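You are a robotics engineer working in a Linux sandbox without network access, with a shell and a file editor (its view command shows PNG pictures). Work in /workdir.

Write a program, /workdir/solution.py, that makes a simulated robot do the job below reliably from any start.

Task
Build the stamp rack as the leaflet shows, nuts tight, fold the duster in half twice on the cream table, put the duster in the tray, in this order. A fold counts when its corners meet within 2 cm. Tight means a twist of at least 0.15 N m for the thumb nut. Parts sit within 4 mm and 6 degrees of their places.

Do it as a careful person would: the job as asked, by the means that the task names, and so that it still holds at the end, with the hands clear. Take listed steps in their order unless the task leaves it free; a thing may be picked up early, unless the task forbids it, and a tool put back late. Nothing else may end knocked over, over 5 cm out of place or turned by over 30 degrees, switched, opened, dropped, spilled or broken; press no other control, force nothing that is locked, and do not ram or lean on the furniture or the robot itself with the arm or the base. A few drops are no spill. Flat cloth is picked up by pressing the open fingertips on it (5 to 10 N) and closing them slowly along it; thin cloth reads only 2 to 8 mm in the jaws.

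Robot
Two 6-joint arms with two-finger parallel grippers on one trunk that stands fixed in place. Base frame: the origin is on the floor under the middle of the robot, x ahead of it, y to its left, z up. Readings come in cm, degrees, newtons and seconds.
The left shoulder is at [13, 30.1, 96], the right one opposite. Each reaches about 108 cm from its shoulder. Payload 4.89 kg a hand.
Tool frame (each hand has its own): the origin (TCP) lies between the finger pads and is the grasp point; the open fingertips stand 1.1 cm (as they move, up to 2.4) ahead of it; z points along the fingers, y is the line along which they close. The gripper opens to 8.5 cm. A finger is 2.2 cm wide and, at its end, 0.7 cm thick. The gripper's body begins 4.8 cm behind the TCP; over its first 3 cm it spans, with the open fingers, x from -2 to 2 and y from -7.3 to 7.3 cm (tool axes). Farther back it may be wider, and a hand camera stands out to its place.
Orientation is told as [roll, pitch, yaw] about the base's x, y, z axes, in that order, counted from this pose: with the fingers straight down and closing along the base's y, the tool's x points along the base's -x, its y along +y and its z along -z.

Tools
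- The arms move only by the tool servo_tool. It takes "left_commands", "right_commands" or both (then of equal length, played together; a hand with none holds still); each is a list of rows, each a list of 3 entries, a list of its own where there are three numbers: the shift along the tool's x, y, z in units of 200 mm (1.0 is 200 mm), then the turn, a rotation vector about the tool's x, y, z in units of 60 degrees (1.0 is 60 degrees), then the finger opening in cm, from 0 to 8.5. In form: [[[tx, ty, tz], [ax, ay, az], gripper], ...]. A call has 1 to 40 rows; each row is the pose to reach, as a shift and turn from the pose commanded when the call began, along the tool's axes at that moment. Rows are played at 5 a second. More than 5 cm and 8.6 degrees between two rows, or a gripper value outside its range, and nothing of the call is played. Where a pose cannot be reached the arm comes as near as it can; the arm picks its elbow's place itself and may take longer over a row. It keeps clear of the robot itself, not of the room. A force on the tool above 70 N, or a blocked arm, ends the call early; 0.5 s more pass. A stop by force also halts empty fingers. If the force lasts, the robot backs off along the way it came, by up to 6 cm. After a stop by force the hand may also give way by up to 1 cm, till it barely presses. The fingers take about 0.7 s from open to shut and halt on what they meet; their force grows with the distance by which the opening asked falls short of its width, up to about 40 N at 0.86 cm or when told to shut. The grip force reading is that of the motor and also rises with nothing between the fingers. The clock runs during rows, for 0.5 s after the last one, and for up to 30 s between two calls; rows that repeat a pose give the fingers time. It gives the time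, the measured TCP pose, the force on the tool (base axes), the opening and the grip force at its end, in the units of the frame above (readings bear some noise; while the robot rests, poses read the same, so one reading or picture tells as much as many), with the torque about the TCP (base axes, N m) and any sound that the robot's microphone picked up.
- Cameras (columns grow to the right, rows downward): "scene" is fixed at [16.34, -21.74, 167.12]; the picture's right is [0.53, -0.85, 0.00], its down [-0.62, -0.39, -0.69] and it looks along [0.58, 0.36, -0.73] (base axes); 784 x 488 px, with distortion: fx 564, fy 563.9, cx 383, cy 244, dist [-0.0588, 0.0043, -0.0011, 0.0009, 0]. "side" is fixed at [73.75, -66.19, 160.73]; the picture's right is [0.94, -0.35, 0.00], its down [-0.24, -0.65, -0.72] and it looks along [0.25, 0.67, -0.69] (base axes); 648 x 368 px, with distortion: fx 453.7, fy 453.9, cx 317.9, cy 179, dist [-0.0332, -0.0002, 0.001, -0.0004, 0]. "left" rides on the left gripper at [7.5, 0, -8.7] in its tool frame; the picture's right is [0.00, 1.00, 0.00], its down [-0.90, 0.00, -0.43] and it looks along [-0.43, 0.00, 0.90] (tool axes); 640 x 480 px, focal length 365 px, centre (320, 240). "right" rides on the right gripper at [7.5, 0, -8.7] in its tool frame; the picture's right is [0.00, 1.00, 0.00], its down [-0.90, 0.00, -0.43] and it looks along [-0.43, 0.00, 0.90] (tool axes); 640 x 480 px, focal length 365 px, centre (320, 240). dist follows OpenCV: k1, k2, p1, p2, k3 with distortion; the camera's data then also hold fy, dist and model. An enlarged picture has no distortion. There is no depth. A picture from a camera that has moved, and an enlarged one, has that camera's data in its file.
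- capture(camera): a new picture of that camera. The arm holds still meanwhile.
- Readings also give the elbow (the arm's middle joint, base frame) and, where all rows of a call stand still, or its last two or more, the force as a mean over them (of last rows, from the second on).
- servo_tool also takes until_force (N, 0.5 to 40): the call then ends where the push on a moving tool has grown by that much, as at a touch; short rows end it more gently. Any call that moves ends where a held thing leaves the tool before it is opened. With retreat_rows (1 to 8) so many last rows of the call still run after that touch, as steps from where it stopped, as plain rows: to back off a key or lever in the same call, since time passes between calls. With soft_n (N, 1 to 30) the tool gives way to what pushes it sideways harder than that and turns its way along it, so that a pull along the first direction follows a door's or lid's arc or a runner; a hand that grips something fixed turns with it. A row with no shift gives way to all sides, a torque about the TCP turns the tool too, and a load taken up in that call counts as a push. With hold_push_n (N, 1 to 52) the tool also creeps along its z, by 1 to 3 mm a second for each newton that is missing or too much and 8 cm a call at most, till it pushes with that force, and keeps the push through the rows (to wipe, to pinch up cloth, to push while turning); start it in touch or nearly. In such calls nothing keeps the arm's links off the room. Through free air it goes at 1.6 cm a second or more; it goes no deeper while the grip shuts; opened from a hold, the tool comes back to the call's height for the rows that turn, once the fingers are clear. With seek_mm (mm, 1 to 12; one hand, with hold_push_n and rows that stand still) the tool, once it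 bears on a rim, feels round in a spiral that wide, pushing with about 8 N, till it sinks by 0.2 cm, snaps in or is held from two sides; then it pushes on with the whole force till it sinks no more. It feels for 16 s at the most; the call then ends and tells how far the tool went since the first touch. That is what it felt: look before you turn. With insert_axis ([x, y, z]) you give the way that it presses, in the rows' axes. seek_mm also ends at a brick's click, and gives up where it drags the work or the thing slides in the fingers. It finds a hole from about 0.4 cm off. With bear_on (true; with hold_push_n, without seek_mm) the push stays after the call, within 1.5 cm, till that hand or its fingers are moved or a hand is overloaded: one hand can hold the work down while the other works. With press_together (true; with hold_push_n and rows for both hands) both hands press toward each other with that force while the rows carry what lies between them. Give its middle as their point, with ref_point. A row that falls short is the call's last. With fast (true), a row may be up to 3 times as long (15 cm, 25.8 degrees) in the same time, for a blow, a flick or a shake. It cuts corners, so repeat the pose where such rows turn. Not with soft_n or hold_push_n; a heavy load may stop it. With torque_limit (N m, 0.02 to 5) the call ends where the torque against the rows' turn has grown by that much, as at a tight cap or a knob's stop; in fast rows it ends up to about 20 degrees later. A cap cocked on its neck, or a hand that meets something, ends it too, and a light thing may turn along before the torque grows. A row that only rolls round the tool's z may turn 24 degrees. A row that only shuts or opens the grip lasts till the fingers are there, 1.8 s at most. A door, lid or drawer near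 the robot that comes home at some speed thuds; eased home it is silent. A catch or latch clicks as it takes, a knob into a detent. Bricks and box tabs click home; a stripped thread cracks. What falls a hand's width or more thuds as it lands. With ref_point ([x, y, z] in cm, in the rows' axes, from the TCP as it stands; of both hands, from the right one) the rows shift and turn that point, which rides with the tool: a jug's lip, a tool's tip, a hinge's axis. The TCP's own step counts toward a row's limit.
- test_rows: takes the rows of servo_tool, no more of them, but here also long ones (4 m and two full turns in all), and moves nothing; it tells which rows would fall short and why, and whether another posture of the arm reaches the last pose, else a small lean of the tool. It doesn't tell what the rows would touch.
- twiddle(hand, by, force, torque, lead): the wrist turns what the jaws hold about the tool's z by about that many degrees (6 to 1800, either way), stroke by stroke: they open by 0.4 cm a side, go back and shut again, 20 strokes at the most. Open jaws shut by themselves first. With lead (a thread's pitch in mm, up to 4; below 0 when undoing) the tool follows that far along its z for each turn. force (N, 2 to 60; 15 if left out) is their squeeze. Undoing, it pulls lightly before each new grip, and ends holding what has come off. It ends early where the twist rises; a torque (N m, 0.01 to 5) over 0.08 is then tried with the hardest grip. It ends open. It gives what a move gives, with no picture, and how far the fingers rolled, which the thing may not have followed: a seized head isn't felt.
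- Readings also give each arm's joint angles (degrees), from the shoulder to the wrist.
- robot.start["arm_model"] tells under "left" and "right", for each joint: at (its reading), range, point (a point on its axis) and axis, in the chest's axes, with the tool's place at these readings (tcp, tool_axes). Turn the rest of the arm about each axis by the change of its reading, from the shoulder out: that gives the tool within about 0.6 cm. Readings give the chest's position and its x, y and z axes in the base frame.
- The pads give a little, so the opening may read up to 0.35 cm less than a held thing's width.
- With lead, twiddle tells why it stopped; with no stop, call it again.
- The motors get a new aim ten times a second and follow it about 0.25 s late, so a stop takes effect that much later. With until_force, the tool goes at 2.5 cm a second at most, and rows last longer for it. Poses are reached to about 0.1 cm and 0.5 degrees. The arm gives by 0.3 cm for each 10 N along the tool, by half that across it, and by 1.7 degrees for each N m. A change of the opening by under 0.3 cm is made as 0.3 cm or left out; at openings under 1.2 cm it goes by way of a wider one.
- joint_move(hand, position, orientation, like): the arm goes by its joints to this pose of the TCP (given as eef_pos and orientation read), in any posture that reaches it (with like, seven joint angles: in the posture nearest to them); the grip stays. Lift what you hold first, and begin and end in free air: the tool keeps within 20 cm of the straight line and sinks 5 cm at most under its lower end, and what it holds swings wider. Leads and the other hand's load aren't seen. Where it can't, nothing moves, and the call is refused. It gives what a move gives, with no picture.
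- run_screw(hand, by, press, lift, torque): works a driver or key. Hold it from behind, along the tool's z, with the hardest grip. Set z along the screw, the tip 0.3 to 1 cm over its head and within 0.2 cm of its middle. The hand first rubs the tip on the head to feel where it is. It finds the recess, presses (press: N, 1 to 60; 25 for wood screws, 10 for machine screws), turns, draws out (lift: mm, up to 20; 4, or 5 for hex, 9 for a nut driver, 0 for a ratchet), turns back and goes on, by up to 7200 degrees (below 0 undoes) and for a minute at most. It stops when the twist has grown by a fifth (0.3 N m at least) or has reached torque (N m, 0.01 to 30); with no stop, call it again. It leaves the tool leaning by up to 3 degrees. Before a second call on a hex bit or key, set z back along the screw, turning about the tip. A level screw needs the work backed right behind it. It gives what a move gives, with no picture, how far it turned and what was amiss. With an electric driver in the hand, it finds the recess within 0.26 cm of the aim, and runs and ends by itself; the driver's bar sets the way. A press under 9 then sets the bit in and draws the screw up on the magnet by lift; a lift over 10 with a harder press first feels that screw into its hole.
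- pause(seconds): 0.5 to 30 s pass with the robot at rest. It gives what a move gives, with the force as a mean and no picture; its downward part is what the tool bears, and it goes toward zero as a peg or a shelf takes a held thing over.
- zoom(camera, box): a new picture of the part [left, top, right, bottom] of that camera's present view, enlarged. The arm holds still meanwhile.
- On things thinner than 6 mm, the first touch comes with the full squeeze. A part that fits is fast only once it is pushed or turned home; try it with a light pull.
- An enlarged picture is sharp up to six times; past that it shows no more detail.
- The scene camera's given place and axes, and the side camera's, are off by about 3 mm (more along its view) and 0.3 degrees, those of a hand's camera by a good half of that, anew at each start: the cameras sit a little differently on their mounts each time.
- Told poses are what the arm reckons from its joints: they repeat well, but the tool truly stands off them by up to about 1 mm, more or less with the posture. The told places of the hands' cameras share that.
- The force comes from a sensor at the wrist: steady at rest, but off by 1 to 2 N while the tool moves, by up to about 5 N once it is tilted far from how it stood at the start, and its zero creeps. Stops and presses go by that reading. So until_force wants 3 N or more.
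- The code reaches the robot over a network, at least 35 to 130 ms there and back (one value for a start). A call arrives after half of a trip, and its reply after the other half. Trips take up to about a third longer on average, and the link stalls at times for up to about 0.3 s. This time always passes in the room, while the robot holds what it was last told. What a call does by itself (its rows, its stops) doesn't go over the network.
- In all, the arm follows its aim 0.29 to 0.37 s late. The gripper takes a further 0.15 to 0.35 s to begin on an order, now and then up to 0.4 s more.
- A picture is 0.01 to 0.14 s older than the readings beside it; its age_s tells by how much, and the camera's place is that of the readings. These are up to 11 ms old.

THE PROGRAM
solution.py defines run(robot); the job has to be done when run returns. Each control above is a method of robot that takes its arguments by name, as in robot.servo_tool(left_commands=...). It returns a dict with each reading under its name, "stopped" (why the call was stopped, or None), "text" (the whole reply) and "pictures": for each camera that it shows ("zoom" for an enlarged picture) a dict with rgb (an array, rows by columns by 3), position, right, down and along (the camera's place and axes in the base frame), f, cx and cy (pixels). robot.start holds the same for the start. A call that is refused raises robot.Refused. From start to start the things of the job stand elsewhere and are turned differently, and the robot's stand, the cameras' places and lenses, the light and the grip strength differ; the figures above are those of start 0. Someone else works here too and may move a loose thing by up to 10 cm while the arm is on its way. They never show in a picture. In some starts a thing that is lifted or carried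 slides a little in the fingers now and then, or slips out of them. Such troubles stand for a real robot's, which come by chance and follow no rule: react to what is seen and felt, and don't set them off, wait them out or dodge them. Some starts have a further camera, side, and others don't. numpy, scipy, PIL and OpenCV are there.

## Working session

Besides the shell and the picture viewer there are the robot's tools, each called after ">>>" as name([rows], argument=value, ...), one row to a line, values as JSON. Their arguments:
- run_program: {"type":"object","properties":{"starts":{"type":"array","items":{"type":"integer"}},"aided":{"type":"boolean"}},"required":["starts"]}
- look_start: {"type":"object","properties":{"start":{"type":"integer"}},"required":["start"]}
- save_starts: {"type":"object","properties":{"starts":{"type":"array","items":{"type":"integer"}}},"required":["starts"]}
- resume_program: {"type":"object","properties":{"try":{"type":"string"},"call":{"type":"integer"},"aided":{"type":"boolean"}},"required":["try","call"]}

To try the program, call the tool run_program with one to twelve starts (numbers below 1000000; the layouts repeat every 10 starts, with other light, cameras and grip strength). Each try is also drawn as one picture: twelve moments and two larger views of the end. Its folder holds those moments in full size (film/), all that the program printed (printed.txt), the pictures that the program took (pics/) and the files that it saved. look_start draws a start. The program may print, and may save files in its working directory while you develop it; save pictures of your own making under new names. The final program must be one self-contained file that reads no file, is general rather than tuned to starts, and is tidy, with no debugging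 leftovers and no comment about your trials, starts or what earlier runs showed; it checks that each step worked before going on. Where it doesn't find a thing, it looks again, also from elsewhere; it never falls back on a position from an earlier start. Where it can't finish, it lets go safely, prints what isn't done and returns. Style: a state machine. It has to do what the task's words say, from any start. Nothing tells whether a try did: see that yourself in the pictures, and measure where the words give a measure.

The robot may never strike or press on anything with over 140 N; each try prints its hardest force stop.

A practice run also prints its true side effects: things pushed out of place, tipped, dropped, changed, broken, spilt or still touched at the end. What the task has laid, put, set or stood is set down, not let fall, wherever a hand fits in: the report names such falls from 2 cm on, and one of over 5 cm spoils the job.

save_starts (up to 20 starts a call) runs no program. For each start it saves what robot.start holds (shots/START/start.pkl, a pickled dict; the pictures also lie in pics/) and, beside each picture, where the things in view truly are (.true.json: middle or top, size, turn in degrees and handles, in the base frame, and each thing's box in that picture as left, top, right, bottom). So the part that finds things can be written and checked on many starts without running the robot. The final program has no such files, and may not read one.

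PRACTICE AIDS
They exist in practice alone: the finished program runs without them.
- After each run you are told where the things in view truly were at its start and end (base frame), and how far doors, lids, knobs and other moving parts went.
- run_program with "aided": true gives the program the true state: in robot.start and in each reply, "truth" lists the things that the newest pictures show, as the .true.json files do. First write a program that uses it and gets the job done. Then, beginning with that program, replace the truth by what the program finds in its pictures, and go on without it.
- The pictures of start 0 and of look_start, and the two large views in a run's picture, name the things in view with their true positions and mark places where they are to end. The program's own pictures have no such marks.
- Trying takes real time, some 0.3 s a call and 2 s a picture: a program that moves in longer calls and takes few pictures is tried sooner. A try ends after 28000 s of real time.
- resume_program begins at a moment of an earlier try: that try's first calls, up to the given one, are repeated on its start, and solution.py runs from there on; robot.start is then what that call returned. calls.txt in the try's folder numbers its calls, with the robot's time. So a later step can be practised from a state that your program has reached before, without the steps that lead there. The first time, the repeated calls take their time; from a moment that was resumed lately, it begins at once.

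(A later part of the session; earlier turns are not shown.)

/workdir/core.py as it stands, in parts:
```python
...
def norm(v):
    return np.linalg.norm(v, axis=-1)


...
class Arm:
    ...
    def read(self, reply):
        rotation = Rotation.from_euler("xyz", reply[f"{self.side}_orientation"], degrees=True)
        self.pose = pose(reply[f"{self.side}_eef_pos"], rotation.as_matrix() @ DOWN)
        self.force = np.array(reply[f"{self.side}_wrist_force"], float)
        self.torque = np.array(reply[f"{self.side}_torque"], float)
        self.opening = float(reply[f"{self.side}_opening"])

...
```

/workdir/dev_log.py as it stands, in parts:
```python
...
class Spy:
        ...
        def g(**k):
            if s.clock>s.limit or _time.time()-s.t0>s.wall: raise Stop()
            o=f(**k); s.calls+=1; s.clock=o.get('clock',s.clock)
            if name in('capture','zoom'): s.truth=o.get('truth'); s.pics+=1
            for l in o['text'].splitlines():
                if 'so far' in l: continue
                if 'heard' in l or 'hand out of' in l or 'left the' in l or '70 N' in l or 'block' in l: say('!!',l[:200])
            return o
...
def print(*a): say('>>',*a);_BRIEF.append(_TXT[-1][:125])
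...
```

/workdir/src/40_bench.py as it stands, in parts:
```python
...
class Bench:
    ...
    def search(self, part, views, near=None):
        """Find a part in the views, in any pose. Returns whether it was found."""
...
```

View /workdir/tmp/a.png

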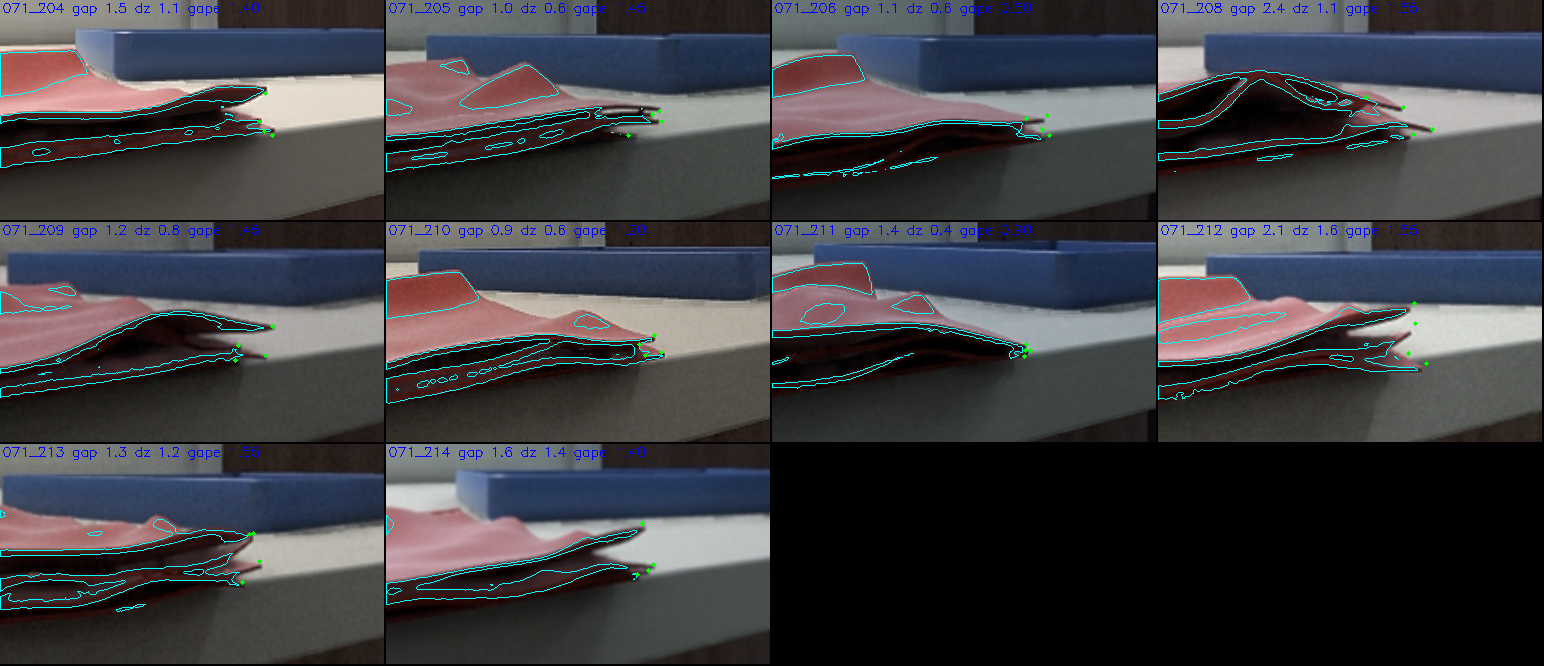

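```bash
cd /workdir && awk -F'[[ ]' '($2>=606 && $2<=636) || ($2>=745 && $2<=757)|| ($2>=1020 && $2<=1046)' runs/071_start208/log.txt | grep -v "carry  *$" | cut -c1-210; grep -h "clamped" runs/064_start198/log.txt runs/050_start178/log.txt; sed -n 60,250p src/20_arm.py
```

```text
[606 1127s] carry left 0.23 [0.2 0.2 0.4] right 0.23 [0.4 1.2 0.5] 
[607 1130s] taut 32.47 2.90 31.99
[608 1131s] carry left 0.23 [0.8 0.9 0.4] right 0.23 [ 0.1  0.4 -0.3] 
[608 1131s] last 9.10 1.20 0
[609 1135s] carry left 0.23 [0.9 0.4 1.3] right 0.23 [0.3 0.4 0.3] 
[610 1138s] carry left 0.23 [0.1 0.2 1.1] right 0.23 [-0.2  1.5  1.4] 
[611 1139s] carry left 0.23 [ 0.4 -0.1  0.8] right 0.23 [-0.4  1.2  0.9] 
[613 1144s] carry left 0.23 [0.  0.4 0.8] 
[615 1148s] #127 area 427 36.0x12.5 ([[57.4, 13.5, 75.4], [57.0, 48.8, 74.2], [57.7, 49.3, 74.2], [58.5, 14.3, 74.9]], 0.51)
[615 1148s] >> strip 427 36.0x12.5 [ 0.9  1.4 34.5 35.  35.3 35.8]
[615 1148s] ends [-1.11 -1.59] [35.94]
[615 1148s] == fold_twice
[617 1155s] carry left 0.23 [0.3 0.2 0.9] 
[618 1155s] #128 - ([[57.4, 13.5, 75.4], [57.0, 48.8, 74.2], [57.7, 49.3, 74.2], [58.5, 14.3, 74.9]], 0.51)
[620 1159s] clamped 30 0.27 [2.6 1.8 3.7]
[621 1159s] #129 - ([[57.4, 13.5, 75.4], [56.8, 48.3, 74.9], [57.4, 48.9, 74.3], [58.5, 14.3, 74.9]], 0.5)
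[623 1167s] carry left 0.23 [-2.1  1.8 -0.2] right 0.23 [ 1.6  0.3 -0.7] 
[624 1170s] carry left 0.23 [-0.8  1.8 -0.4] right 0.23 [ 0.3  1.1 -0.4] 
[625 1170s] #130 - ([[57.4, 13.2, 75.4], [57.6, 14.9, 76.3], [58.0, 13.7, 75.7], [58.4, 14.0, 74.9]], 0.25)
[627 1173s] !! right hand out of reach, approached as far as the arm can: row 7 (row 7: joint 6 at its end (1 is at the shoulder); short by 1.3 cm and 1.0 degrees)
[628 1175s] carry left 0.23 [ 0.3  1.6 -0.3] 
[628 1175s] >> fold_twice: the hand stopped on its way (out of reach)
[628 1175s] == set_duster_down
[631 1186s] !! right hand out of reach, approached as far as the arm can: row 5 (row 5: joint 6 at its end (1 is at the shoulder); short by 0.1 cm and 3.0 degrees)
[632 1188s] !! right hand out of reach, approached as far as the arm can: row 4 (row 4: the arm would meet the other arm; short by 0.6 cm and 4.0 degrees)
[633 1190s] >> set_duster_down: the hand stopped on its way (out of reach)
[633 1190s] == set_duster_down
[745 1466s] #156 - ([[58.3, 13.7, 74.1], [57.7, 49.1, 73.9], [57.1, 49.1, 74.2], [57.5, 14.4, 74.6]], 0.5)
[747 1470s] clamped 30 0.23 [1.  1.8 5. ]
[748 1470s] #157 - ([[58.3, 13.7, 74.1], [57.3, 48.6, 74.5], [56.8, 48.6, 74.8], [57.5, 14.4, 74.6]], 0.49)
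[750 1479s] carry left 0.23 [-2.4  1.5 -0.2] right 0.23 [ 1.8  0.6 -0.6] 
[751 1481s] carry left 0.23 [-2.9  1.6 -0.1] right 0.23 [ 1.9  0.1 -0.4] 
[752 1481s] #158 - ([[58.3, 13.5, 74.1], [57.9, 14.2, 75.8], [57.6, 14.8, 76.1], [57.6, 14.1, 74.6]], 0.26)
[754 1484s] !! right hand out of reach, approached as far as the arm can: row 7 (row 7: joint 6 at its end (1 is at the shoulder); short by 0.8 cm and 1.0 degrees)
[755 1485s] !! right hand out of reach, approached as far as the arm can: row 1 (row 1: joint 6 at its end (1 is at the shoulder); short by 0.5 cm and 1.0 degrees)
[755 1485s] carry left 0.23 [ 0.1  1.2 -0.9] 
[755 1485s] >> fold_twice: the hand stopped on its way (out of reach)
[755 1485s] == set_duster_down
[1020 2106s] carry left 0.23 [1.3 0.9 0. ] right 0.23 [0.1 1.3 0.5] 
[1021 2108s] carry left 0.23 [ 0.9  1.4 -0.2] right 0.23 [0.1 1.4 0.8] 
[1022 2112s] taut 33.10 1.60 32.84
[1023 2112s] carry left 0.23 [0.6 0.9 1. ] right 0.23 [0.1 1.4 0.6] 
[1023 2112s] last 9.10 1.20 0
[1024 2116s] carry left 0.23 [0.5 0.6 0.1] right 0.23 [-0.1  1.1  0.5] 
[1025 2119s] carry left 0.23 [0.7 0.  0.3] right 0.23 [-0.3  2.4  2.2] 
[1026 2120s] carry left 0.23 [0.6 0.2 0.6] right 0.23 [0.1 1.6 0.8] 
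[1028 2124s] carry left 0.23 [0.7 0.5 0.6] 
[1030 2128s] #219 area 420 35.8x12.4 ([[57.8, 48.4, 74.1], [58.1, 13.2, 74.1], [57.7, 12.8, 74.2], [57.3, 47.3, 74.8]], 0.49)
[1030 2128s] >> strip 420 35.8x12.4 [ 0.6  1.4 34.1 34.5 35.2 35.6]
[1030 2128s] ends [-0.82 -1.45] [35.47]
[1030 2128s] == fold_twice
[1032 2136s] carry left 0.23 [0.4 0.7 0.3] 
[1033 2136s] #220 - ([[57.8, 48.4, 74.1], [58.1, 13.2, 74.1], [57.7, 12.8, 74.2], [57.3, 47.3, 74.8]], 0.5)
[1035 2140s] clamped 25 0.27 [2.3 3.  3.6]
[1036 2140s] #221 - ([[57.5, 47.9, 74.4], [58.1, 13.2, 74.1], [57.7, 12.8, 74.2], [57.0, 46.9, 75.1]], 0.49)
[1038 2148s] carry left 0.23 [-1.4  1.  -0.3] right 0.23 [-0.6  1.2  0. ] 
[1039 2150s] carry left 0.23 [-0.6  1.3 -0.3] right 0.23 [-0.7  1.  -0.1] 
[1040 2150s] #222 - ([[58.4, 13.1, 75.8], [58.1, 12.6, 74.1], [57.8, 12.2, 74.2], [57.9, 14.7, 76.5]], 0.25)
[1042 2157s] carry left 0.23 [-0.2  1.2  0. ] 
[1046 2166s] #223 area 213 17.7x12.7 ([[58.1, 12.9, 74.8], [58.1, 12.6, 74.1], [57.8, 12.2, 74.2], [57.5, 14.4, 75.2]], 0.25)
[1046 2166s] >> packet 213 17.7x12.7 [0.5 0.8 1.  1.7 2.2 2.4]
[600 993s] clamped 30 0.30 [4.3 1.4 1.6]
[618 1031s] clamped 0 0.52 [2.6 1.5 4.4]
[127 244s] clamped 30 0.30 [ 2.4 -0.6  2.3]
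[145 283s] clamped 0 0.44 [ 0.  -0.3  7.5]
[342 705s] clamped 25 0.22 [ 3.6 -0.4  3.3]
[360 744s] clamped 0 0.48 [-0.6 -0.5  4.2]
        return self.pose[:3, 3]

    @property
    def tip(self):
        """Where the shut fingertips are."""
        return apply(self.pose, Z * fingertip(0))

    @property
    def roll(self):
        """The angle of the last joint."""
        return self.posture(self.pose).roll

    @property
    def unloaded(self):
        """Where the tool would be if the arm did not give way to a clear push."""
        return shifted(self.pose, -GIVE * self.force * (norm(self.force) > 7))

    def posture(self, frame):
        """The arm's posture for a tool pose; spare is below zero if a limit is passed."""
        along = frame[:3, 2]
        wrist = frame[:3, 3] - self.length * along - self.shoulder
        radius = max(math.hypot(wrist[0], wrist[1]), abs(self.offset) + 1)
        pan = bearing(wrist) - math.degrees(math.asin(self.offset / radius))
        out, across = heading(pan), heading(pan + 90)
        link = cross(along, across)
        squareness = math.sqrt(link @ link)
        link /= max(squareness, 1e-6)
        knuckle = wrist - self.knuckle * link
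        end = knuckle - self.offset * across
        span = math.sqrt(end @ end)
        roll = math.degrees(math.atan2(cross(link, frame[:3, 0]) @ along, -link @ frame[:3, 0]))
        spare = min(self.upper + self.fore - 0.5 - span, span - 24,
                    (171 - abs(roll)) / 3, (squareness - 0.5) * 30)
        raised = math.acos(min(1.0, (self.upper ** 2 + span ** 2 - self.fore ** 2) / (2 * self.upper * span)))
        rise = math.atan2(end[2], end @ out) + raised
        elbow = self.upper * (math.cos(rise) * out + math.sin(rise) * Z)
        joints = np.array([wrist + 8 * along, wrist - 2 * along, wrist, knuckle - 2 * link, knuckle, end, elbow])
        return Posture(pan, roll, spare, joints + self.shoulder)

    def reaches(self, frame, spare=0.0):
        return self.posture(frame).spare >= spare

    def outward(self, point):
        return bearing(np.asarray(point)[:2] - self.shoulder[:2])

    def drawn_in(self, frame):
        """The pose, moved toward the shoulder as far as the arm's length demands."""
        inward = -heading(self.outward(frame[:3, 3]))
        for distance in np.arange(0, 25, 0.25):
            if self.reaches(shifted(frame, inward * distance)):
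                return shifted(frame, inward * distance)
        return frame

    def between(self, start, goal):
        """The way between two poses as a function of its share, and the angle turned on it.

        The hand turns the way round that keeps the last joint inside its range.
        """
        (lean0, yaw0), (lean1, yaw1) = lean_and_yaw(start), lean_and_yaw(goal)
        first, last = self.posture(start), self.posture(goal)
        expected = last.roll + last.pan - first.roll - first.pan
        spin = expected + wrap(yaw1 - yaw0 - expected)

        def way(share):
            rotation = turn(lean0 + share * (lean1 - lean0)) @ turn(Z * (yaw0 + share * spin)) @ DOWN
            return pose(start[:3, 3] + share * (goal[:3, 3] - start[:3, 3]), rotation)

        probes = [way(share)[:3, :3] for share in np.linspace(0, 1, 5)]
        return way, 4 * max(norm(turn_vector(a.T @ b)) for a, b in zip(probes, probes[1:]))

    def line(self, goals, step=4.0, start=None):
        """Poses through the goals, near enough to each other to be rows."""
        poses, start = [], self.aim if start is None else start
        for goal in goals:
            way, angle = self.between(start, goal)
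            count = max(1, math.ceil(norm(goal[:3, 3] - start[:3, 3]) / step), math.ceil(angle / 7.8))
            poses += [way((k + 1) / count) for k in range(count)]
            start = goal
        return poses

    def row(self, frame, grip):
        change = inverse(self.aim) @ frame
        return [(change[:3, 3] / 20).tolist(), (turn_vector(change[:3, :3]) / 60).tolist(), float(grip)]


class Rig:
    """The robot's controls, in terms of poses in the base frame."""

    def __init__(self, robot):
        self.robot = robot
        self.left, self.right = Arm("left", robot.start), Arm("right", robot.start)
        self.reply = robot.start
        self.heard = ""

    def servo(self, commands, **options):
        rows = {f"{arm.side}_commands": rows for arm, rows in commands.items()}
        try:
            self.reply = self.robot.servo_tool(**rows, **options)
        except self.robot.Refused as refusal:
            raise Setback(f"a move was refused: {refusal}") from refusal
        self.left.read(self.reply)
        self.right.read(self.reply)
        self.heard += "".join(line for line in self.reply["text"].splitlines() if "heard" in line)
        return self.reply["stopped"]

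    def play(self, tracks, **options):
        """Play equally long lists of (pose, opening). Returns why the call stopped early, or None."""
        tracks = {arm: list(track) for arm, track in tracks.items()}
        while any(tracks.values()):
            count = 40
            for arm, track in tracks.items():
                turned = [np.trace(arm.aim[:3, :3].T @ frame[:3, :3]) < -0.9 for frame, _ in track[:count]]
                count = max(1, turned.index(True)) if any(turned) else len(turned)
            commands = {arm: [arm.row(*entry) for entry in track[:count]] for arm, track in tracks.items()}
            stopped = self.servo(commands, **options)
            if not stopped and "hand out of" in self.reply["text"]:
                stopped = "out of reach"
            for arm, track in tracks.items():
                arm.aim, arm.grip = track[count - 1]
                del track[:count]
                astray = norm(arm.position - arm.aim[:3, 3]) > 0.8 + 0.07 * norm(arm.force)
                if astray and not stopped and "hold_push_n" not in options:
                    stopped = "fell short"
            for arm in tracks:
                if stopped or "hold_push_n" in options:
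                    arm.aim = arm.unloaded
                elif norm(arm.force) < 5:
                    arm.aim = arm.between(arm.aim, arm.pose)[0](0.35)
            if stopped:
                return stopped
        return None

    def follow(self, tracks):
        """Play tracks through free air. If anything stops them, go back a little; that is a setback."""
        ways = {arm: [arm.aim] + [frame for frame, _ in track] for arm, track in tracks.items()}
        stopped = self.play(tracks)
        if stopped:
            for arm, way in ways.items():
                reached = np.argmin([norm(apply(frame, LANDMARKS) - apply(arm.pose, LANDMARKS)).sum() for frame in way])
                self.glide(arm, way[max(reached - 2, 0):reached + 1][::-1])
            raise Setback(f"the hand stopped on its way ({stopped})")

    def glide(self, arm, goals, step=4.0, grip=None, rest=0, **options):
        """Move one hand through the goals. Returns why it stopped early, or None."""
        poses = arm.line(goals, step)
        grip = arm.grip if grip is None else grip
        return self.play({arm: [(frame, grip) for frame in poses + poses[-1:] * rest]}, **options)

    def move(self, arm, goals, step=4.0, grip=None, rest=0):
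        """Move one hand through free air; anything that stops it is a setback."""
        stopped = self.glide(arm, goals, step, grip, rest)
        if stopped == "fell short":
            stopped = self.glide(arm, goals[-1:], step, grip, rest)
        if stopped:
            raise Setback(f"the {arm.side} hand stopped on its way ({stopped})")

    def together(self, goals, step=3.0, grip=None, rest=0):
        """Tracks that take the hands through equally many goals, arriving at each at the same time."""
        tracks = {arm: [] for arm in goals}
        for stage in zip(*goals.values()):
            starts = [track[-1][0] if track else arm.aim for arm, track in tracks.items()]
            count = max(len(arm.line([goal], step, start)) for arm, start, goal in zip(goals, starts, stage))
            for arm, start, goal in zip(goals, starts, stage):
                way = arm.between(start, goal)[0]
                tracks[arm] += [(way((k + 1) / count), arm.grip if grip is None else grip) for k in range(count)]
        return {arm: track + track[-1:] * rest for arm, track in tracks.items()}

    def set_grip(self, arm, opening):
        self.play({arm: [(arm.aim, opening)]})

    def settle(self, arm, goal, point=(0.0, 0.0, 0.0), tolerance=0.04, tries=5):
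        """Nudge the hand until a point that rides with it is over its place in the goal pose."""
        for _ in range(tries):
            error = apply(goal, point) - apply(arm.pose, point)
            if norm(error[:2]) <= tolerance and abs(error[2]) <= 0.15:
                return
            self.move(arm, [shifted(arm.aim, 0.8 * error)])

    def roll(self, arm, angle, grip, sink=0.0, step=23.0, lead_in=0, end_grip=None, **options):
        """Turn the hand about its own axis, sinking as it goes."""
        count = max(1, math.ceil(abs(angle) / step))
        shares = [0.0] * lead_in + [(k + 1) / count for k in range(count)]
        rows = [[[0.0, 0.0, share * sink / 20], [0.0, 0.0, share * angle / 60], grip] for share in shares]
        if end_grip is not None:
            rows.append(rows[-1][:2] + [end_grip])
        stopped = self.servo({arm: rows}, **options)
        arm.grip = rows[-1][2]
        arm.aim = arm.unloaded if stopped or "hold_push_n" in options else arm.aim @ level(Z * sink, angle)
        return stopped

    def calibrate(self, arm):
```

```bash
cd /workdir && cat > tmp/dr2.py <<'E'
import glob,re,ast,numpy as np,sys,itertools
np.set_printoptions(precision=2,suppress=True,linewidth=200)
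def corners(l):
    m=re.search(r'\((\[\[.*\]\]),',l)
    return m and np.array(ast.literal_eval(m.group(1)))
gap=lambda c:max(np.linalg.norm(a-b) for a,b in itertools.combinations(c,2))
for runs in sys.argv[1:]:
  P=[];S=[];T=[]
  for f in sorted(sum([glob.glob(f'runs/{r}*/log.txt') for r in runs.split(',')],[])):
    L=open(f).read().splitlines()
    for i,l in enumerate(L):
        if '>> packet' in l:
            p=corners(L[i-1]);s=max(k for k in range(i) if '>> strip' in L[k]);c=corners(L[s-1])
            v=max(k for k in range(s) if '>> view' in L[k] or '>> smoothed' in L[k]); o=corners(L[v-1])
            ix=np.argsort(-o[:,1]);k=[*ix[:2][np.argsort(o[ix[:2],0])],*ix[2:][np.argsort(o[ix[2:],0])]]
            t=[j for j in range(i,min(i+30,len(L))) if '>> tray' in L[j]]
            if gap(p)>4 or not t: continue
            ty=float([x for x in L[:t[0]] if re.search(r'\] tray \[',x)][-1].split()[-2]);a=np.radians((ty-15+45)%90-45+15)
            R=np.array([[np.cos(a),-np.sin(a),0],[np.sin(a),np.cos(a),0],[0,0,1]]);t=corners(L[t[0]-1])[k]
            if gap(t)>4: continue
            p=p[k];c=c[k];P.append(p-p[3]);T.append((t-t[3])@R);S.append(np.r_[c[1]-c[0],c[3]-c[2]])
            if len(sys.argv)==2 or runs==sys.argv[-1]: print(f[14:17],P[-1][:3].ravel().round(1),f'{gap(p):.1f}',T[-1][:3].ravel().round(1),f'{gap(t):.1f}')
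  print(runs,len(P),'NL FL NR rel FR');P=np.array(P);T=np.array(T)
  for n,A in(('packet',P),('tray',T)): print(n,A.mean(0)[:3].ravel(),A.std(0)[:3].ravel())
  print('strip FL-NL, FR-NR',np.mean(S,0),np.std(S,0))
  best=[]
  for cr,dx,dy in itertools.product(np.arange(-.6,.61,.1),repeat=3):
    d=np.array([[dx,dy,0],[dx-cr,dy,0],[0,0,0],[-cr,0,0]]);g=np.array([gap(x+d) for x in (*P,*T)]);best.append(((g**4).mean()**.25,cr,dx,dy,g.max()))
  print(np.array(min(best)),np.array(best[len(best)//2]))
E
python3 tmp/dr2.py 050,064 071
```

```text
050,064 25 NL FL NR rel FR
packet [-0.28  0.02  0.43 -0.28  0.16  1.16 -0.51 -0.03  0.2 ] [0.35 0.44 0.3  0.73 0.68 0.66 0.24 0.43 0.3 ]
tray [ 0.08 -0.05  0.37 -0.06  0.17  1.   -0.21 -0.12  0.2 ] [0.32 0.35 0.12 0.38 0.41 0.46 0.15 0.26 0.13]
strip FL-NL, FR-NR [ 0.72  0.16 -0.52  0.5  -0.08 -0.44] [0.28 0.27 0.5  0.28 0.44 0.49]
[ 1.79  0.5  -0.1  -0.3   3.59] [ 1.84 -0.   -0.   -0.    3.76]
204 [-0.2  0.3  0.3 -0.8  0.6  1.1 -0.6  0.2  0. ] 1.5 [ 0.2  0.1  0.3 -0.1  0.4  1.2 -0.3 -0.1  0.2] 1.3
205 [-0.2 -0.6  0.5 -0.5 -0.6  0.6 -0.8 -0.4  0.4] 1.0 [ 0.5 -0.8  0.6  0.2 -0.6  0.8 -0.2 -0.5  0.6] 1.1
206 [ 0.7  0.2  0.4 -0.4  0.4  0.6 -0.1  0.3  0.2] 1.1 [ 0.8 -0.   0.3 -0.1  0.3  0.6 -0.   0.2  0.2] 1.0
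208 [-0.6  1.8  1.1  0.   0.3  0.7 -0.3 -0.4  0.1] 2.4 [-0.7  1.5  0.9 -0.2  0.7  0.8  0.1 -0.3  0.1] 2.1
209 [ 0.3 -0.3  0.3 -0.3 -0.9  0.8 -0.3 -0.7  0.1] 1.2 [ 0.6 -0.2  0.3  0.4 -0.5  0.5 -0.  -0.5  0.1] 0.8
210 [ 0.   0.2  0.3 -0.6  0.2  0.6 -0.4 -0.2  0.1] 0.9 [ 0.2  0.1  0.3 -0.3  0.1  0.5  0.1 -0.4  0.2] 0.7
211 [-0.3  0.4  0.1 -1.   0.9  0.4 -0.5  0.6  0. ] 1.4 [ 0.2 -0.   0.3 -0.4  0.4  0.4 -0.2  0.2  0.1] 0.7
212 [-0.7  0.3  0.9 -1.3  0.8  1.5 -1.   0.2 -0.1] 2.1 [-0.7  0.3  0.6 -1.5  0.7  1.3 -0.8 -0.1  0. ] 2.1
213 [ 0.  -0.2  1.2  0.1 -0.4  1.2 -0.7  0.   0.6] 1.3 [ 0.3 -0.4  0.9  0.4 -0.2  1.1 -0.5 -0.1  0.5] 1.2
214 [-0.9  0.2  0.4 -0.6  0.3  1.4 -0.6  0.1  0.2] 1.6 [-0.3  0.1  0.5 -0.2  0.3  1.2 -0.2 -0.2  0.2] 1.2
071 10 NL FL NR rel FR
packet [-0.19  0.23  0.55 -0.54  0.16  0.89 -0.53 -0.03  0.16] [0.45 0.61 0.36 0.41 0.57 0.36 0.25 0.37 0.2 ]
tray [ 0.12  0.08  0.5  -0.17  0.16  0.84 -0.21 -0.17  0.22] [0.48 0.55 0.23 0.51 0.44 0.32 0.27 0.24 0.18]
strip FL-NL, FR-NR [ 0.45  0.23 -0.62  0.54 -0.05 -0.47] [0.25 0.39 0.48 0.22 0.38 0.46]
[ 1.46 -0.    0.3  -0.4   2.06] [ 1.6  -0.   -0.   -0.    2.44]
```

```bash
cd /workdir; awk -F'[[ ]' '($2>=196 && $2<=640)' runs/071_start204/log.txt | grep "take \|inspect\|>>\|gone" | cut -c1-130; echo; awk -F'[[ ]' '($2>=376 && $2<=600)' runs/071_start211/log.txt | grep "take \|inspect\|>>\|gone" | cut -c1-130; sed -n 1,296p src/50_plan.py
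```

```text
[204 312s] >> assemble: the nut slipped out of the fingers
[221 332s] #42 inspect nut [82.46 41.01 76.3 ] err [0.06 0.01 0.  ] tilt 0/0
[221 332s] take nut yaw 15 slant 0 w 2.45 op 4.7 cost 0 [93.87 34.55 85.  ]
[272 442s] #49 inspect nut [86.53 34.36 74.7 ] err [ 0.13 -0.04  0.  ] tilt 180/180
[272 442s] take nut yaw 180 slant 170 w 2.45 op 3.9 cost 15 [79.6  32.16 75.4 ]
[287 463s] #52 inspect nut [79.64 32.27 74.7 ] err [ 0.14 -0.03  0.  ] tilt 180/180
[287 463s] take nut yaw 180 slant -180 w 2.45 op 4.7 cost 3 [79.6  32.16 75.4 ]
[302 484s] #55 inspect nut [79.63 32.25 74.7 ] err [0.13 0.05 0.  ] tilt 180/180
[302 484s] take nut yaw 180 slant -180 w 2.45 op 4.7 cost 3 [79.6  32.16 75.4 ]
[317 505s] #58 inspect nut [79.66 32.17 74.7 ] err [0.06 0.07 0.  ] tilt 180/180
[317 505s] take nut yaw 180 slant -180 w 2.45 op 4.7 cost 3 [79.6  32.16 75.4 ]
[332 526s] #61 inspect nut [79.62 32.23 74.7 ] err [0.12 0.03 0.  ] tilt 180/180
[332 526s] take nut yaw 180 slant -180 w 2.45 op 4.7 cost 3 [79.6  32.16 75.4 ]
[347 550s] #64 inspect nut [79.64 32.24 74.7 ] err [0.14 0.04 0.  ] tilt 180/180
[347 550s] >> assemble: the hand cannot get at the nut
[364 569s] #67 inspect nut [79.61 32.21 74.7 ] err [0.11 0.01 0.  ] tilt 180/180
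[364 569s] take nut yaw 180 slant -180 w 2.45 op 4.7 cost 3 [79.6  32.16 75.4 ]
[379 591s] #70 inspect nut [79.63 32.2  74.7 ] err [0.13 0.   0.  ] tilt 180/180
[379 591s] take nut yaw 180 slant -180 w 2.45 op 4.7 cost 3 [79.6  32.16 75.4 ]
[394 613s] #73 inspect nut [79.66 32.23 74.7 ] err [0.16 0.03 0.  ] tilt 180/180
[394 613s] take nut yaw 180 slant -180 w 2.45 op 4.7 cost 3 [79.6  32.16 75.4 ]
[409 634s] #76 inspect nut [79.6  32.22 74.7 ] err [0.1  0.02 0.  ] tilt 180/180
[409 634s] take nut yaw 180 slant -180 w 2.45 op 4.7 cost 3 [79.6  32.16 75.4 ]
[424 655s] #79 inspect nut [79.56 32.21 74.7 ] err [0.06 0.01 0.  ] tilt 180/180
[424 655s] take nut yaw 180 slant -180 w 2.45 op 4.7 cost 3 [79.6  32.16 75.4 ]
[439 677s] #82 inspect nut [79.66 32.23 74.7 ] err [0.16 0.03 0.  ] tilt 180/180
[439 677s] >> assemble: the hand cannot get at the nut
[456 696s] #85 inspect nut [79.63 32.19 74.7 ] err [ 0.13 -0.01  0.  ] tilt 180/180
[456 696s] take nut yaw 180 slant -180 w 2.45 op 4.7 cost 2 [92.1  24.66 75.4 ]
[471 719s] #88 inspect nut [92.2  24.61 74.7 ] err [ 0.1  -0.09  0.  ] tilt 180/180
[471 719s] take nut yaw 180 slant -180 w 2.45 op 4.7 cost 1 [92.1  24.66 75.4 ]
[486 741s] #91 inspect nut [92.11 24.68 74.7 ] err [ 0.11 -0.02  0.  ] tilt 180/180
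[486 741s] take nut yaw 180 slant -180 w 2.45 op 4.7 cost 1 [92.1  24.66 75.4 ]
[501 762s] #94 inspect nut [92.16 24.75 74.7 ] err [0.06 0.05 0.  ] tilt 180/180
[501 762s] take nut yaw 180 slant -180 w 2.45 op 4.7 cost 1 [92.1  24.66 75.4 ]
[516 784s] #97 inspect nut [92.2  24.66 74.7 ] err [ 0.1  -0.04  0.  ] tilt 180/180
[516 784s] take nut yaw 180 slant -180 w 2.45 op 4.7 cost 1 [92.1  24.66 75.4 ]
[531 805s] >> assemble: the nut is no longer where it was
[548 825s] #102 inspect nut [92.15 24.65 74.7 ] err [ 0.05 -0.05  0.  ] tilt 180/180
[548 825s] take nut yaw 150 slant -180 w 2.45 op 4.7 cost 4 [79.6  17.16 75.4 ]
[563 848s] #105 inspect nut [79.64 17.14 74.7 ] err [0.14 0.04 0.  ] tilt 180/180
[563 848s] take nut yaw 195 slant 150 w 2.45 op 4.7 cost 61 [79.6  17.16 75.63]
[578 875s] #108 inspect nut [80.44 16.69 75.27] err [ 0.04 -0.01  0.07] tilt 89/90
[578 875s] take nut yaw 180 slant 60 w 2.45 op 3.2 cost 63 [79.6  22.16 74.95]
[585 886s] >> assemble: the left hand stopped on its way (stopped in row 2 (left hand): the held thing left the tool; the commande
[586 888s] >> regroup: the nut slipped out of the fingers
[603 910s] #113 inspect nut [79.6  20.31 74.7 ] err [0.1  0.01 0.  ] tilt 0/0
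[603 910s] take nut yaw 345 slant 0 w 2.45 op 4.7 cost 1 [94.05 52.16 85.  ]

[383 651s] >> assemble: the knob slipped out of the fingers
[400 672s] #75 inspect knob [65.21 52.04 75.1 ] err [0.01 0.04 0.  ] tilt 0/0
[400 672s] take knob yaw 30 slant 0 w 2.6 op 4.8 cost 3 [93.97 49.72 85.3 ]
[421 706s] #81 inspect knob [97.04 71.3  75.1 ] err [ 0.04 -0.    0.  ] tilt 0/0
[421 706s] take knob yaw 15 slant -10 w 2.6 op 4.8 cost 11 [93.85 44.72 85.3 ]
[446 743s] #87 inspect knob [84.08 53.14 76.76] err [ 0.08  0.04 -0.04] tilt 64/69
[446 743s] take knob yaw 0 slant -70 w 2.6 op 4.8 cost 5 [82.08 29.59 75.3 ]
[461 766s] #90 inspect knob [82.39 29.71 75.21] err [0.09 0.01 0.01] tilt 69/69
[461 766s] take knob yaw 0 slant -80 w 2.6 op 4.8 cost 2 [82.08 29.59 75.3 ]
[476 786s] #93 inspect knob [83.21 30.24 75.13] err [ 0.01 -0.06 -0.17] tilt 72/90
[476 786s] take knob yaw 180 slant 55 w 2.6 op 4.8 cost 24 [72.08 34.59 74.06]
[491 811s] #96 inspect knob [71.82 33.23 75.1 ] err [0.02 0.03 0.  ] tilt 180/180
[491 811s] take knob yaw 0 slant 150 w 2.6 op 4.8 cost 40 [72.08 32.09 75.68]
[506 834s] #99 inspect knob [71.53 32.51 75.17] err [ 0.03  0.11 -0.03] tilt 70/69
[506 834s] take knob yaw 180 slant 50 w 2.6 op 4.8 cost 19 [72.08 27.09 74.06]
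[521 857s] #102 inspect knob [72.26 27.   75.1 ] err [ 0.06 -0.    0.  ] tilt 0/0
[521 857s] >> assemble: the hand cannot get at the knob
[538 877s] #105 inspect knob [72.28 27.   75.1 ] err [0.08 0.   0.  ] tilt 0/0
[538 877s] take knob yaw 0 slant 0 w 2.6 op 4.8 cost 3 [93.73 39.71 85.3 ]
[540 879s] #106 gone knob [72.28 27.   75.1 ] err [ 5.48 -3.    0.  ] tilt 0/0
[540 879s] >> assemble: the knob is no longer where it was
[557 900s] #109 inspect knob [66.44 30.29 75.1 ] err [0.04 0.09 0.  ] tilt 0/0
[557 900s] take knob yaw 0 slant 0 w 2.6 op 4.8 cost 3 [93.73 39.73 85.3 ]
[566 912s] >> assemble: the knob slipped out of the fingers
[583 933s] #114 inspect knob [79.56 40.04 75.15] err [ 0.06  0.04 -0.05] tilt 74/71
[583 933s] take knob yaw 180 slant 50 w 2.6 op 3.4 cost 39 [74.58 34.59 74.44]
[598 958s] #117 inspect knob [74.66 34.58 75.1 ] err [0.06 0.08 0.  ] tilt 0/0
[598 958s] take knob yaw 0 slant 0 w 2.6 op 4.8 cost 3 [93.75 39.73 85.3 ]
# ---------------------------------------------------------------- grips and paths

# frame: the tool's pose in the part's frame as the fingers close; held: the same once they have squared the part.
Grasp = namedtuple("Grasp", "frame held width yaw slant cant cost levelling")
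Plan = namedtuple("Plan", "part grasp opening target cost")

ACROSS, QUARTERS, ALL_ROUND = (90, -90), (0, 90, -90, 180), range(0, 360, 15)
# Where a part may be gripped: the point between the pads, the width there, how far the
# fingertips pass that point, and the hand's yaws. The first of each list is preferred.
GRIPS = {
    "base": [((0, y, 1.9), 7.0, 0.9, ACROSS) for y in (0, -4, 4, -7, 7)],
    "pad": [((0, 0, 1.3), 4.6, 0.35, ACROSS), ((0, 0, 1.3), 7.2, 0.3, (0, 180)),
            ((0, -1.8, 1.3), 4.6, 0.35, ACROSS), ((0, 1.8, 1.3), 4.6, 0.35, ACROSS)],
    "post": [((0, 0, 8.0), 1.6, 2.0, QUARTERS), ((0, 0, 5.5), 1.6, 0.15, QUARTERS),
             ((0, 0, 8.0), 1.6, 0.15, QUARTERS), ((0, 0, 2.5), 1.6, 0.15, QUARTERS)],
    "bar": [((-0.2, y, 0.3), 4.0, depth, ACROSS) for depth in (0.8, 0.15) for y in (2.5, -2.5)],
    "nut": [((0, 0, 0.8), 2.45, depth, ALL_ROUND) for depth in (0.48, 0.25)],
    "stamp": [((0, 0, 4.93), 2.2, 0.68, ALL_ROUND), ((0, 0, 1.1), 3.2, 0.55, ALL_ROUND)],
    "knob": [((0, 0, 1.45), 2.6, depth, ALL_ROUND) for depth in (0.85, 0.35)],
}
# A round part that lies on its side may also be gripped end to end, over this length.
LENGTHS = {"nut": 1.4, "stamp": PEG_TOP, "knob": 2.2}
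# The gap on each side between pad and part, and the room round the hand: from easy to tight.
LEEWAYS = ((1.1, 0.7), (0.7, 0.35), (0.4, 0.12))


@lru_cache(maxsize=None)
def grasps_of(kind):
    """All the tool poses, in the part's frame, that grip a kind of part."""
    grips = [(anchor, width, depth, [(yaw, turn(Z * yaw)) for yaw in yaws])
             for anchor, width, depth, yaws in GRIPS[kind]]
    if kind in LENGTHS:
        grips.append((Z * LENGTHS[kind] / 2, LENGTHS[kind], 0.55,
                      [(yaw, turn(Z * yaw) @ turn(X * side)) for yaw in ACROSS for side in ACROSS]))
    grasps = []
    for rank, (anchor, width, depth, turns) in enumerate(grips):
        for (yaw, rotation), slant in itertools.product(turns, [*range(-180, 180, 10), -65, -55, -5, 5, 55, 65]):
            sides = (0.0,) if abs(slant) <= 20 else (0.0, -0.5, 0.5)
            cants = (0, -4, 4, -7, 7, -10, 10) if kind in ("base", "pad", "bar") else (0,)
            for side, cant in itertools.product(sides, cants):
                frame, held = (pose(anchor, rotation @ turn(Y * slant) @ turn(X * angle) @ DOWN)
                               @ pose((side, 0, depth - fingertip(width))) for angle in (cant, 0))
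                cost = 4 * rank + 8 * abs(side) + 2 * abs(cant)
                grasps.append(Grasp(frame, held, width, yaw, slant, cant, cost, rotation.T))
    return grasps


class Space:
    """The obstacles on the table as points, for testing poses of the hand and its load."""

    def __init__(self, bench, *without):
        self.parts = bench.known(*without)
        heaps = bench.heaps
        for part in filter(lambda part: part and part.round and part.pose is not None, without):
            heaps = heaps[norm(heaps - part.middle) > part.shape.radius + 3.5]
        clouds = [part.cloud for part in self.parts + bench.fixtures] + [heaps + Z * up for up in (-1.0, 0.5, 2.0)]
        self.points = np.concatenate(clouds)
        self.points = self.points[self.points[:, 2] > TABLE + 0.15]
        self.points = self.points[np.argsort(self.points[:, 2])]
        self.far = bench.limits[1][0]

    def hits(self, frame, boxes):
        """Whether any obstacle lies in one of the boxes, which are given in the frame."""
        low, high = boxes[:, 0], boxes[:, 1]
        lowest = frame[2, 3] + np.minimum(low * frame[2, :3], high * frame[2, :3]).sum(1).min()
        points = apply(inverse(frame), self.points[np.searchsorted(self.points[:, 2], lowest):])
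        points = points[((points > low.min(0)) & (points < high.max(0))).all(1)][:, None]
        return ((points > low) & (points < high)).all(2).any()

    def admits_hand(self, arm, frame, opening, room, under=0.1):
        """Whether the hand fits at a pose, with some room round it and under its fingertips."""
        boxes = hand_boxes(round(opening, 1)).copy()
        margins = np.tile([room, room, under], (len(boxes), 1))
        margins[4:] += 0.3
        margins[-1] += 0.5
        lows = frame[2, 3] + np.minimum(boxes[:, 0] * frame[2, :3], boxes[:, 1] * frame[2, :3]).sum(1)
        fars = frame[0, 3] + np.maximum(boxes[:, 0] * frame[0, :3], boxes[:, 1] * frame[0, :3]).sum(1)
        if (lows < TABLE + margins[:, 2]).any() or (fars > self.far + 0.25 * (lows - TABLE)).any():
            return False
        if self.hits(frame, boxes + np.stack([-margins, margins], 1)):
            return False
        if frame[2, 2] > -0.8:
            joints = arm.posture(frame).joints
            return joints[:, 2].min() > TABLE + 7 and all(
                segment_distance(self.points[::5], a, b).min() > 6.5 for a, b in zip(joints, joints[1:]))
        return True

    def admits_part(self, part, frame, room):
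        """Whether a part's bounding box, grown by some room, is free at a pose."""
        hull = part.shape.hull
        return not self.hits(frame, np.array([[hull.min(0) - room, hull.max(0) + room]]))

    def covers(self, part):
        """Whether another loose part lies on the part or over it."""
        back = inverse(part.pose)
        return any(part.shape.hides(apply(back, other.cloud), apply(back, part.middle - 999 * Z), -0.2).sum() > 3
                   for other in self.parts if other.kind not in ("board", "base") and not other.fitted
                   and norm(other.middle - part.middle) < other.shape.radius + part.shape.radius)


class Planner:
    """Chooses grips, places to put things down, and paths."""

    def __init__(self, bench, arm):
        self.bench, self.arm = bench, arm

    def strain(self, frame):
        """How awkward a pose of the hand is; None if the arm cannot take it."""
        posture = self.arm.posture(frame)
        if posture.spare < 0 or posture.joints[:, 1].max() > self.bench.limits[1][1] + 8:
            return None
        sideways = frame[:3, 2] @ heading(posture.pan + 90)
        lean, camera_low = angle_between(frame[:3, 2], -Z), max(-frame[2, 0], 0)
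        return (abs(posture.roll) / 25 + max(1.5 - posture.spare, 0) * 3 + (lean / 20) ** 2
                + 25 * camera_low ** 2 + 12 * sideways ** 2 + 40 * abs(frame[2, 1]))

    def leeway(self, space, frame, width):
        """The index of the easiest of LEEWAYS with which the hand gets to a pose, or None."""
        if not space.admits_hand(self.arm, frame, width + 0.5, 0.0):
            return None
        way = [frame] + [shifted(frame, by) for by in (-2 * frame[:3, 2], -5 * frame[:3, 2], 3 * Z)]
        for index, (gap, room) in enumerate(LEEWAYS):
            if all(space.admits_hand(self.arm, at, min(width + 2 * gap, WIDE), room) for at in way):
                return index
        return None

    def picks(self, part, grasps):
        """The grasps that the arm can take on a part as it lies, with their costs."""
        for grasp in grasps:
            frame = part.pose @ grasp.frame
            if frame[2, 2] < -0.38 and abs(frame[2, 1]) < 0.4 and (strain := self.strain(frame)) is not None:
                if not grasp.cant or not self.arm.reaches(part.pose @ grasp.held, 0.5):
                    yield grasp.cost + strain, grasp

    @staticmethod
    def clears_itself(part, grasp):
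        """Whether the pads alone touch the part."""
        boxes = hand_boxes(round(grasp.width + 0.2, 1))
        points = apply(inverse(grasp.held), part.shape.cloud)[:, None]
        return not ((points > boxes[:, 0]) & (points < boxes[:, 1])).all(2).any()

    def best(self, part, options, targets_for, *without):
        """The cheapest plan among (cost, grasp) options; targets_for gives a grasp's (cost, pose) targets."""
        space, best, tried = Space(self.bench, part, *without), None, 0
        if space.covers(part):
            return None
        for cost, grasp in sorted(options, key=lambda option: option[0]):
            if (best and cost >= best.cost) or tried >= (12 if best else 40):
                break
            tight = self.leeway(space, part.pose @ grasp.frame, grasp.width)
            if tight is None or not self.clears_itself(part, grasp):
                continue
            tried += 1
            strains = [(extra, self.strain(target @ grasp.held), target) for extra, target in targets_for(grasp)]
            targets = [(extra + strain, target) for extra, strain, target in strains if strain is not None]
            for extra, target in sorted(targets, key=lambda entry: entry[0])[:30]:
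                total = cost + 5 * tight + extra
                if best and total >= best.cost:
                    break
                cramped = self.leeway(space, target @ grasp.held, grasp.width)
                if cramped is not None and not (best and total + 5 * cramped >= best.cost):
                    opening = min(grasp.width + 2 * LEEWAYS[tight][0], WIDE)
                    best = Plan(part, grasp, opening, target, total + 5 * cramped)
        return best

    def mounting(self, part, target, *without):
        """A plan to take an upright part straight to a pose, or None."""
        if part.tilt > (3 if part.round else 25 if part is self.bench.base else 8):
            return None
        slant = {"nut": 0, "stamp": 5, "knob": 10}.get(part.kind, 20)
        grasps = [grasp for grasp in grasps_of(part.kind) if abs(grasp.slant) <= slant
                  and (grasp.cost == 0 or part.kind in ("pad", "bar", "base"))
                  and (grasp.cant == 0 or part.kind == "base")]
        options = [(cost + 0.3 * abs(grasp.slant), grasp) for cost, grasp in self.picks(part, grasps)]

        def targets_for(grasp):
            if part.kind in ("nut", "knob"):
                return [(0, target @ level((0, 0, 0), yaw - grasp.yaw)) for yaw in (0, 90, -90)]
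            period = YAW_PERIODS.get(part.kind, 360)
            nearest = period * round(wrap(part.yaw - bearing(target[:3, 0])) / period)
            return [(15 * abs(k), target @ level((0, 0, 0), nearest + k * period)) for k in (0, -1, 1)]

        return self.best(part, options, targets_for, *without)

    def free_spots(self, part):
        """Places on the bare table, in easy reach, with their costs."""
        grid = self.bench.grid(2.5).reshape(-1, 3)
        offset = grid - self.bench.board.middle
        grid = grid[(offset[:, 0] > -8) & (offset[:, 0] < 13) & (np.abs(offset[:, 1] + 6) < 28)]
        points = Space(self.bench, part).points[::4]
        room = KDTree(points[:, :2]).query(grid[:, :2])[0] - min(part.shape.radius, 4.5)
        costs = 0.08 * norm(grid - part.middle) + 1.5 * np.maximum(6 - room, 0) + 0.04 * (grid - part.middle)[:, 1]
        spots = []
        for k in np.argsort(costs):
            if room[k] > 1.5 and all(norm(grid[k] - spot) > 4 for _, spot in spots):
                spots.append((costs[k], grid[k]))
        return spots[:10]

    @staticmethod
    def resting(grasp, tilt):
        """The rotation at which a gripped part can be put down with a given tilt, or None."""
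        for angle in (0, 90, -90, 180):
            rotation = turn(Y * angle) @ grasp.levelling
            if abs(rotation[2, 2] - math.cos(math.radians(tilt))) < 0.1 and rotation[2] @ grasp.held[:3, 2] < -0.38:
                return rotation
        return None

    def layings(self, part, grasp, tilt, spots):
        """Poses in which a gripped part is put down on the table, with their costs."""
        frame = pose((0, 0, 0), self.resting(grasp, tilt))
        tips = apply(frame @ grasp.held, box_corners(*hand_boxes(grasp.width)[0]))[:, 2].min()
        height = max(-apply(frame, part.shape.hull)[:, 2].min(), 0.12 - tips)
        return [(cost, level(spot + Z * height, yaw) @ frame) for cost, spot in spots for yaw in range(0, 360, 30)]

    def has_room(self, space, part, frame):
        """Whether a part put down at a pose would be on the table and clear of the others."""
        on_table = apply(frame, part.shape.hull)[:, 0].min() > self.bench.limits[0][0] + 2
        return on_table and space.admits_part(part, frame, 0.7)

    def setting_aside(self, part, hold, width, rotations):
        """A pose on the table for a held part, with the first of the rotations that the hand can give it."""
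        space, spots = Space(self.bench, part), self.free_spots(part)
        for rotation in rotations:
            frame = pose(-Z * (part.shape.hull @ rotation[2]).min(), rotation)
            targets = [(cost + abs(yaw) / 30, level(spot, yaw) @ frame)
                       for cost, spot in spots for yaw in range(-180, 180, 30)]
            strains = [(cost, self.strain(target @ inverse(hold)), target) for cost, target in targets]
            targets = [(cost + strain, target) for cost, strain, target in strains if strain is not None]
            for _, target in sorted(targets, key=lambda entry: entry[0]):
                hand = shifted(target @ inverse(hold), 0.9 * Z)
                if self.has_room(space, part, target) and space.admits_hand(self.arm, hand, width + 1.4, 0.3):
                    return target
        return None

    def restaging(self, part, *without):
        """A plan to put a part down in the open: upright, or else as near to upright as can be."""
        picks, spots = list(self.picks(part, grasps_of(part.kind))), self.free_spots(part)
        space = Space(self.bench, part)
        for tilt in (0, 90, 180):
            if tilt > part.tilt + 45 or (tilt == 90 and part.kind == "bar"):
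                continue
            rotations = [self.resting(grasp, tilt) for _, grasp in picks]
            options = [(cost + (angle_between(rotation @ grasp.held[:3, 2], -Z) / 20) ** 2, grasp)
                       for (cost, grasp), rotation in zip(picks, rotations) if rotation is not None]
            plan = self.best(part, options, lambda grasp: [
                (cost, target) for cost, target in self.layings(part, grasp, tilt, spots)
                if part.shape.radius < 4.5 or self.has_room(space, part, target)], *without)
            if plan:
                return plan
        return None

    def next_move(self, part, target):
        """What to do first to get a part to a pose: mount it, or else restage it or a neighbour."""
        plan = self.mounting(part, target)
        if plan:
            return plan, True
        loose = [other for other in self.bench.known(part) if other.round and not other.fitted]
        gaps = {other: min(-part.shape.depth(apply(inverse(frame), other.cloud)).max() for frame in (part.pose, target))
                for other in loose}
        near = sorted((other for other in loose if gaps[other] < 6), key=gaps.get)
        plans = itertools.chain(
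            (self.restaging(other) for other in near if self.mounting(part, target, other)),
            (self.restaging(other) for other in [part] if part is not self.bench.base),
            (self.restaging(other) for other in near if self.restaging(part, other)),
            (self.restaging(other) for other in near if gaps[other] < 2))
        return next(filter(None, plans), None), False

    def route(self, goal, opening, load=None, hold=None):
        """Waypoints to a pose over what is in the way. A load is lifted no earlier and no higher than it must be."""
        arm, space = self.arm, Space(self.bench, load)
        far = norm((goal[:3, 3] - arm.aim[:3, 3])[:2]) > 8
        lowest = TABLE + 16.5 if far and load is None else min(arm.aim[2, 3], goal[2, 3])
        ladder = np.arange(lowest, max(lowest, TABLE + 27) + 1, 1.5)

        def raised(frame, height):
            return arm.drawn_in(shifted(frame, Z * max(height - frame[2, 3], 0)))

        def free(frame):
            if load is not None and not (apply(frame @ hold, load.shape.hull)[:, 2].min() > TABLE + 1
                                         and space.admits_part(load, frame @ hold, 1.2)):
                return False
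            return space.admits_hand(arm, frame, opening, 1.2, 1.2)

        if load is not None and load.round and far:
            way = [pose(at_height(frame[:3, 3], lowest), frame[:3, :3]) for frame in [arm.aim] + arm.line([goal], 1.5)]
            needs = [next((height for height in ladder if free(raised(frame, height))), ladder[-1]) for frame in way]
            needs = np.maximum(needs, [arm.aim[2, 3]] + [0] * (len(way) - 2) + [goal[2, 3]])
            needs = maximum_filter1d(needs, 3)
            needs = np.minimum(np.maximum.accumulate(needs), np.maximum.accumulate(needs[::-1])[::-1])
            bends = np.flatnonzero(np.diff(needs, 2)) + 1
            return [raised(way[k], needs[k]) for k in (0, *bends, -1)] + [goal]
        for height in ladder:
            first, last = raised(arm.aim, height), raised(goal, height)
            if all(free(frame) for frame in arm.line([last], 1.5, first)[:-1]):
                break
        return [first, last, goal]
```

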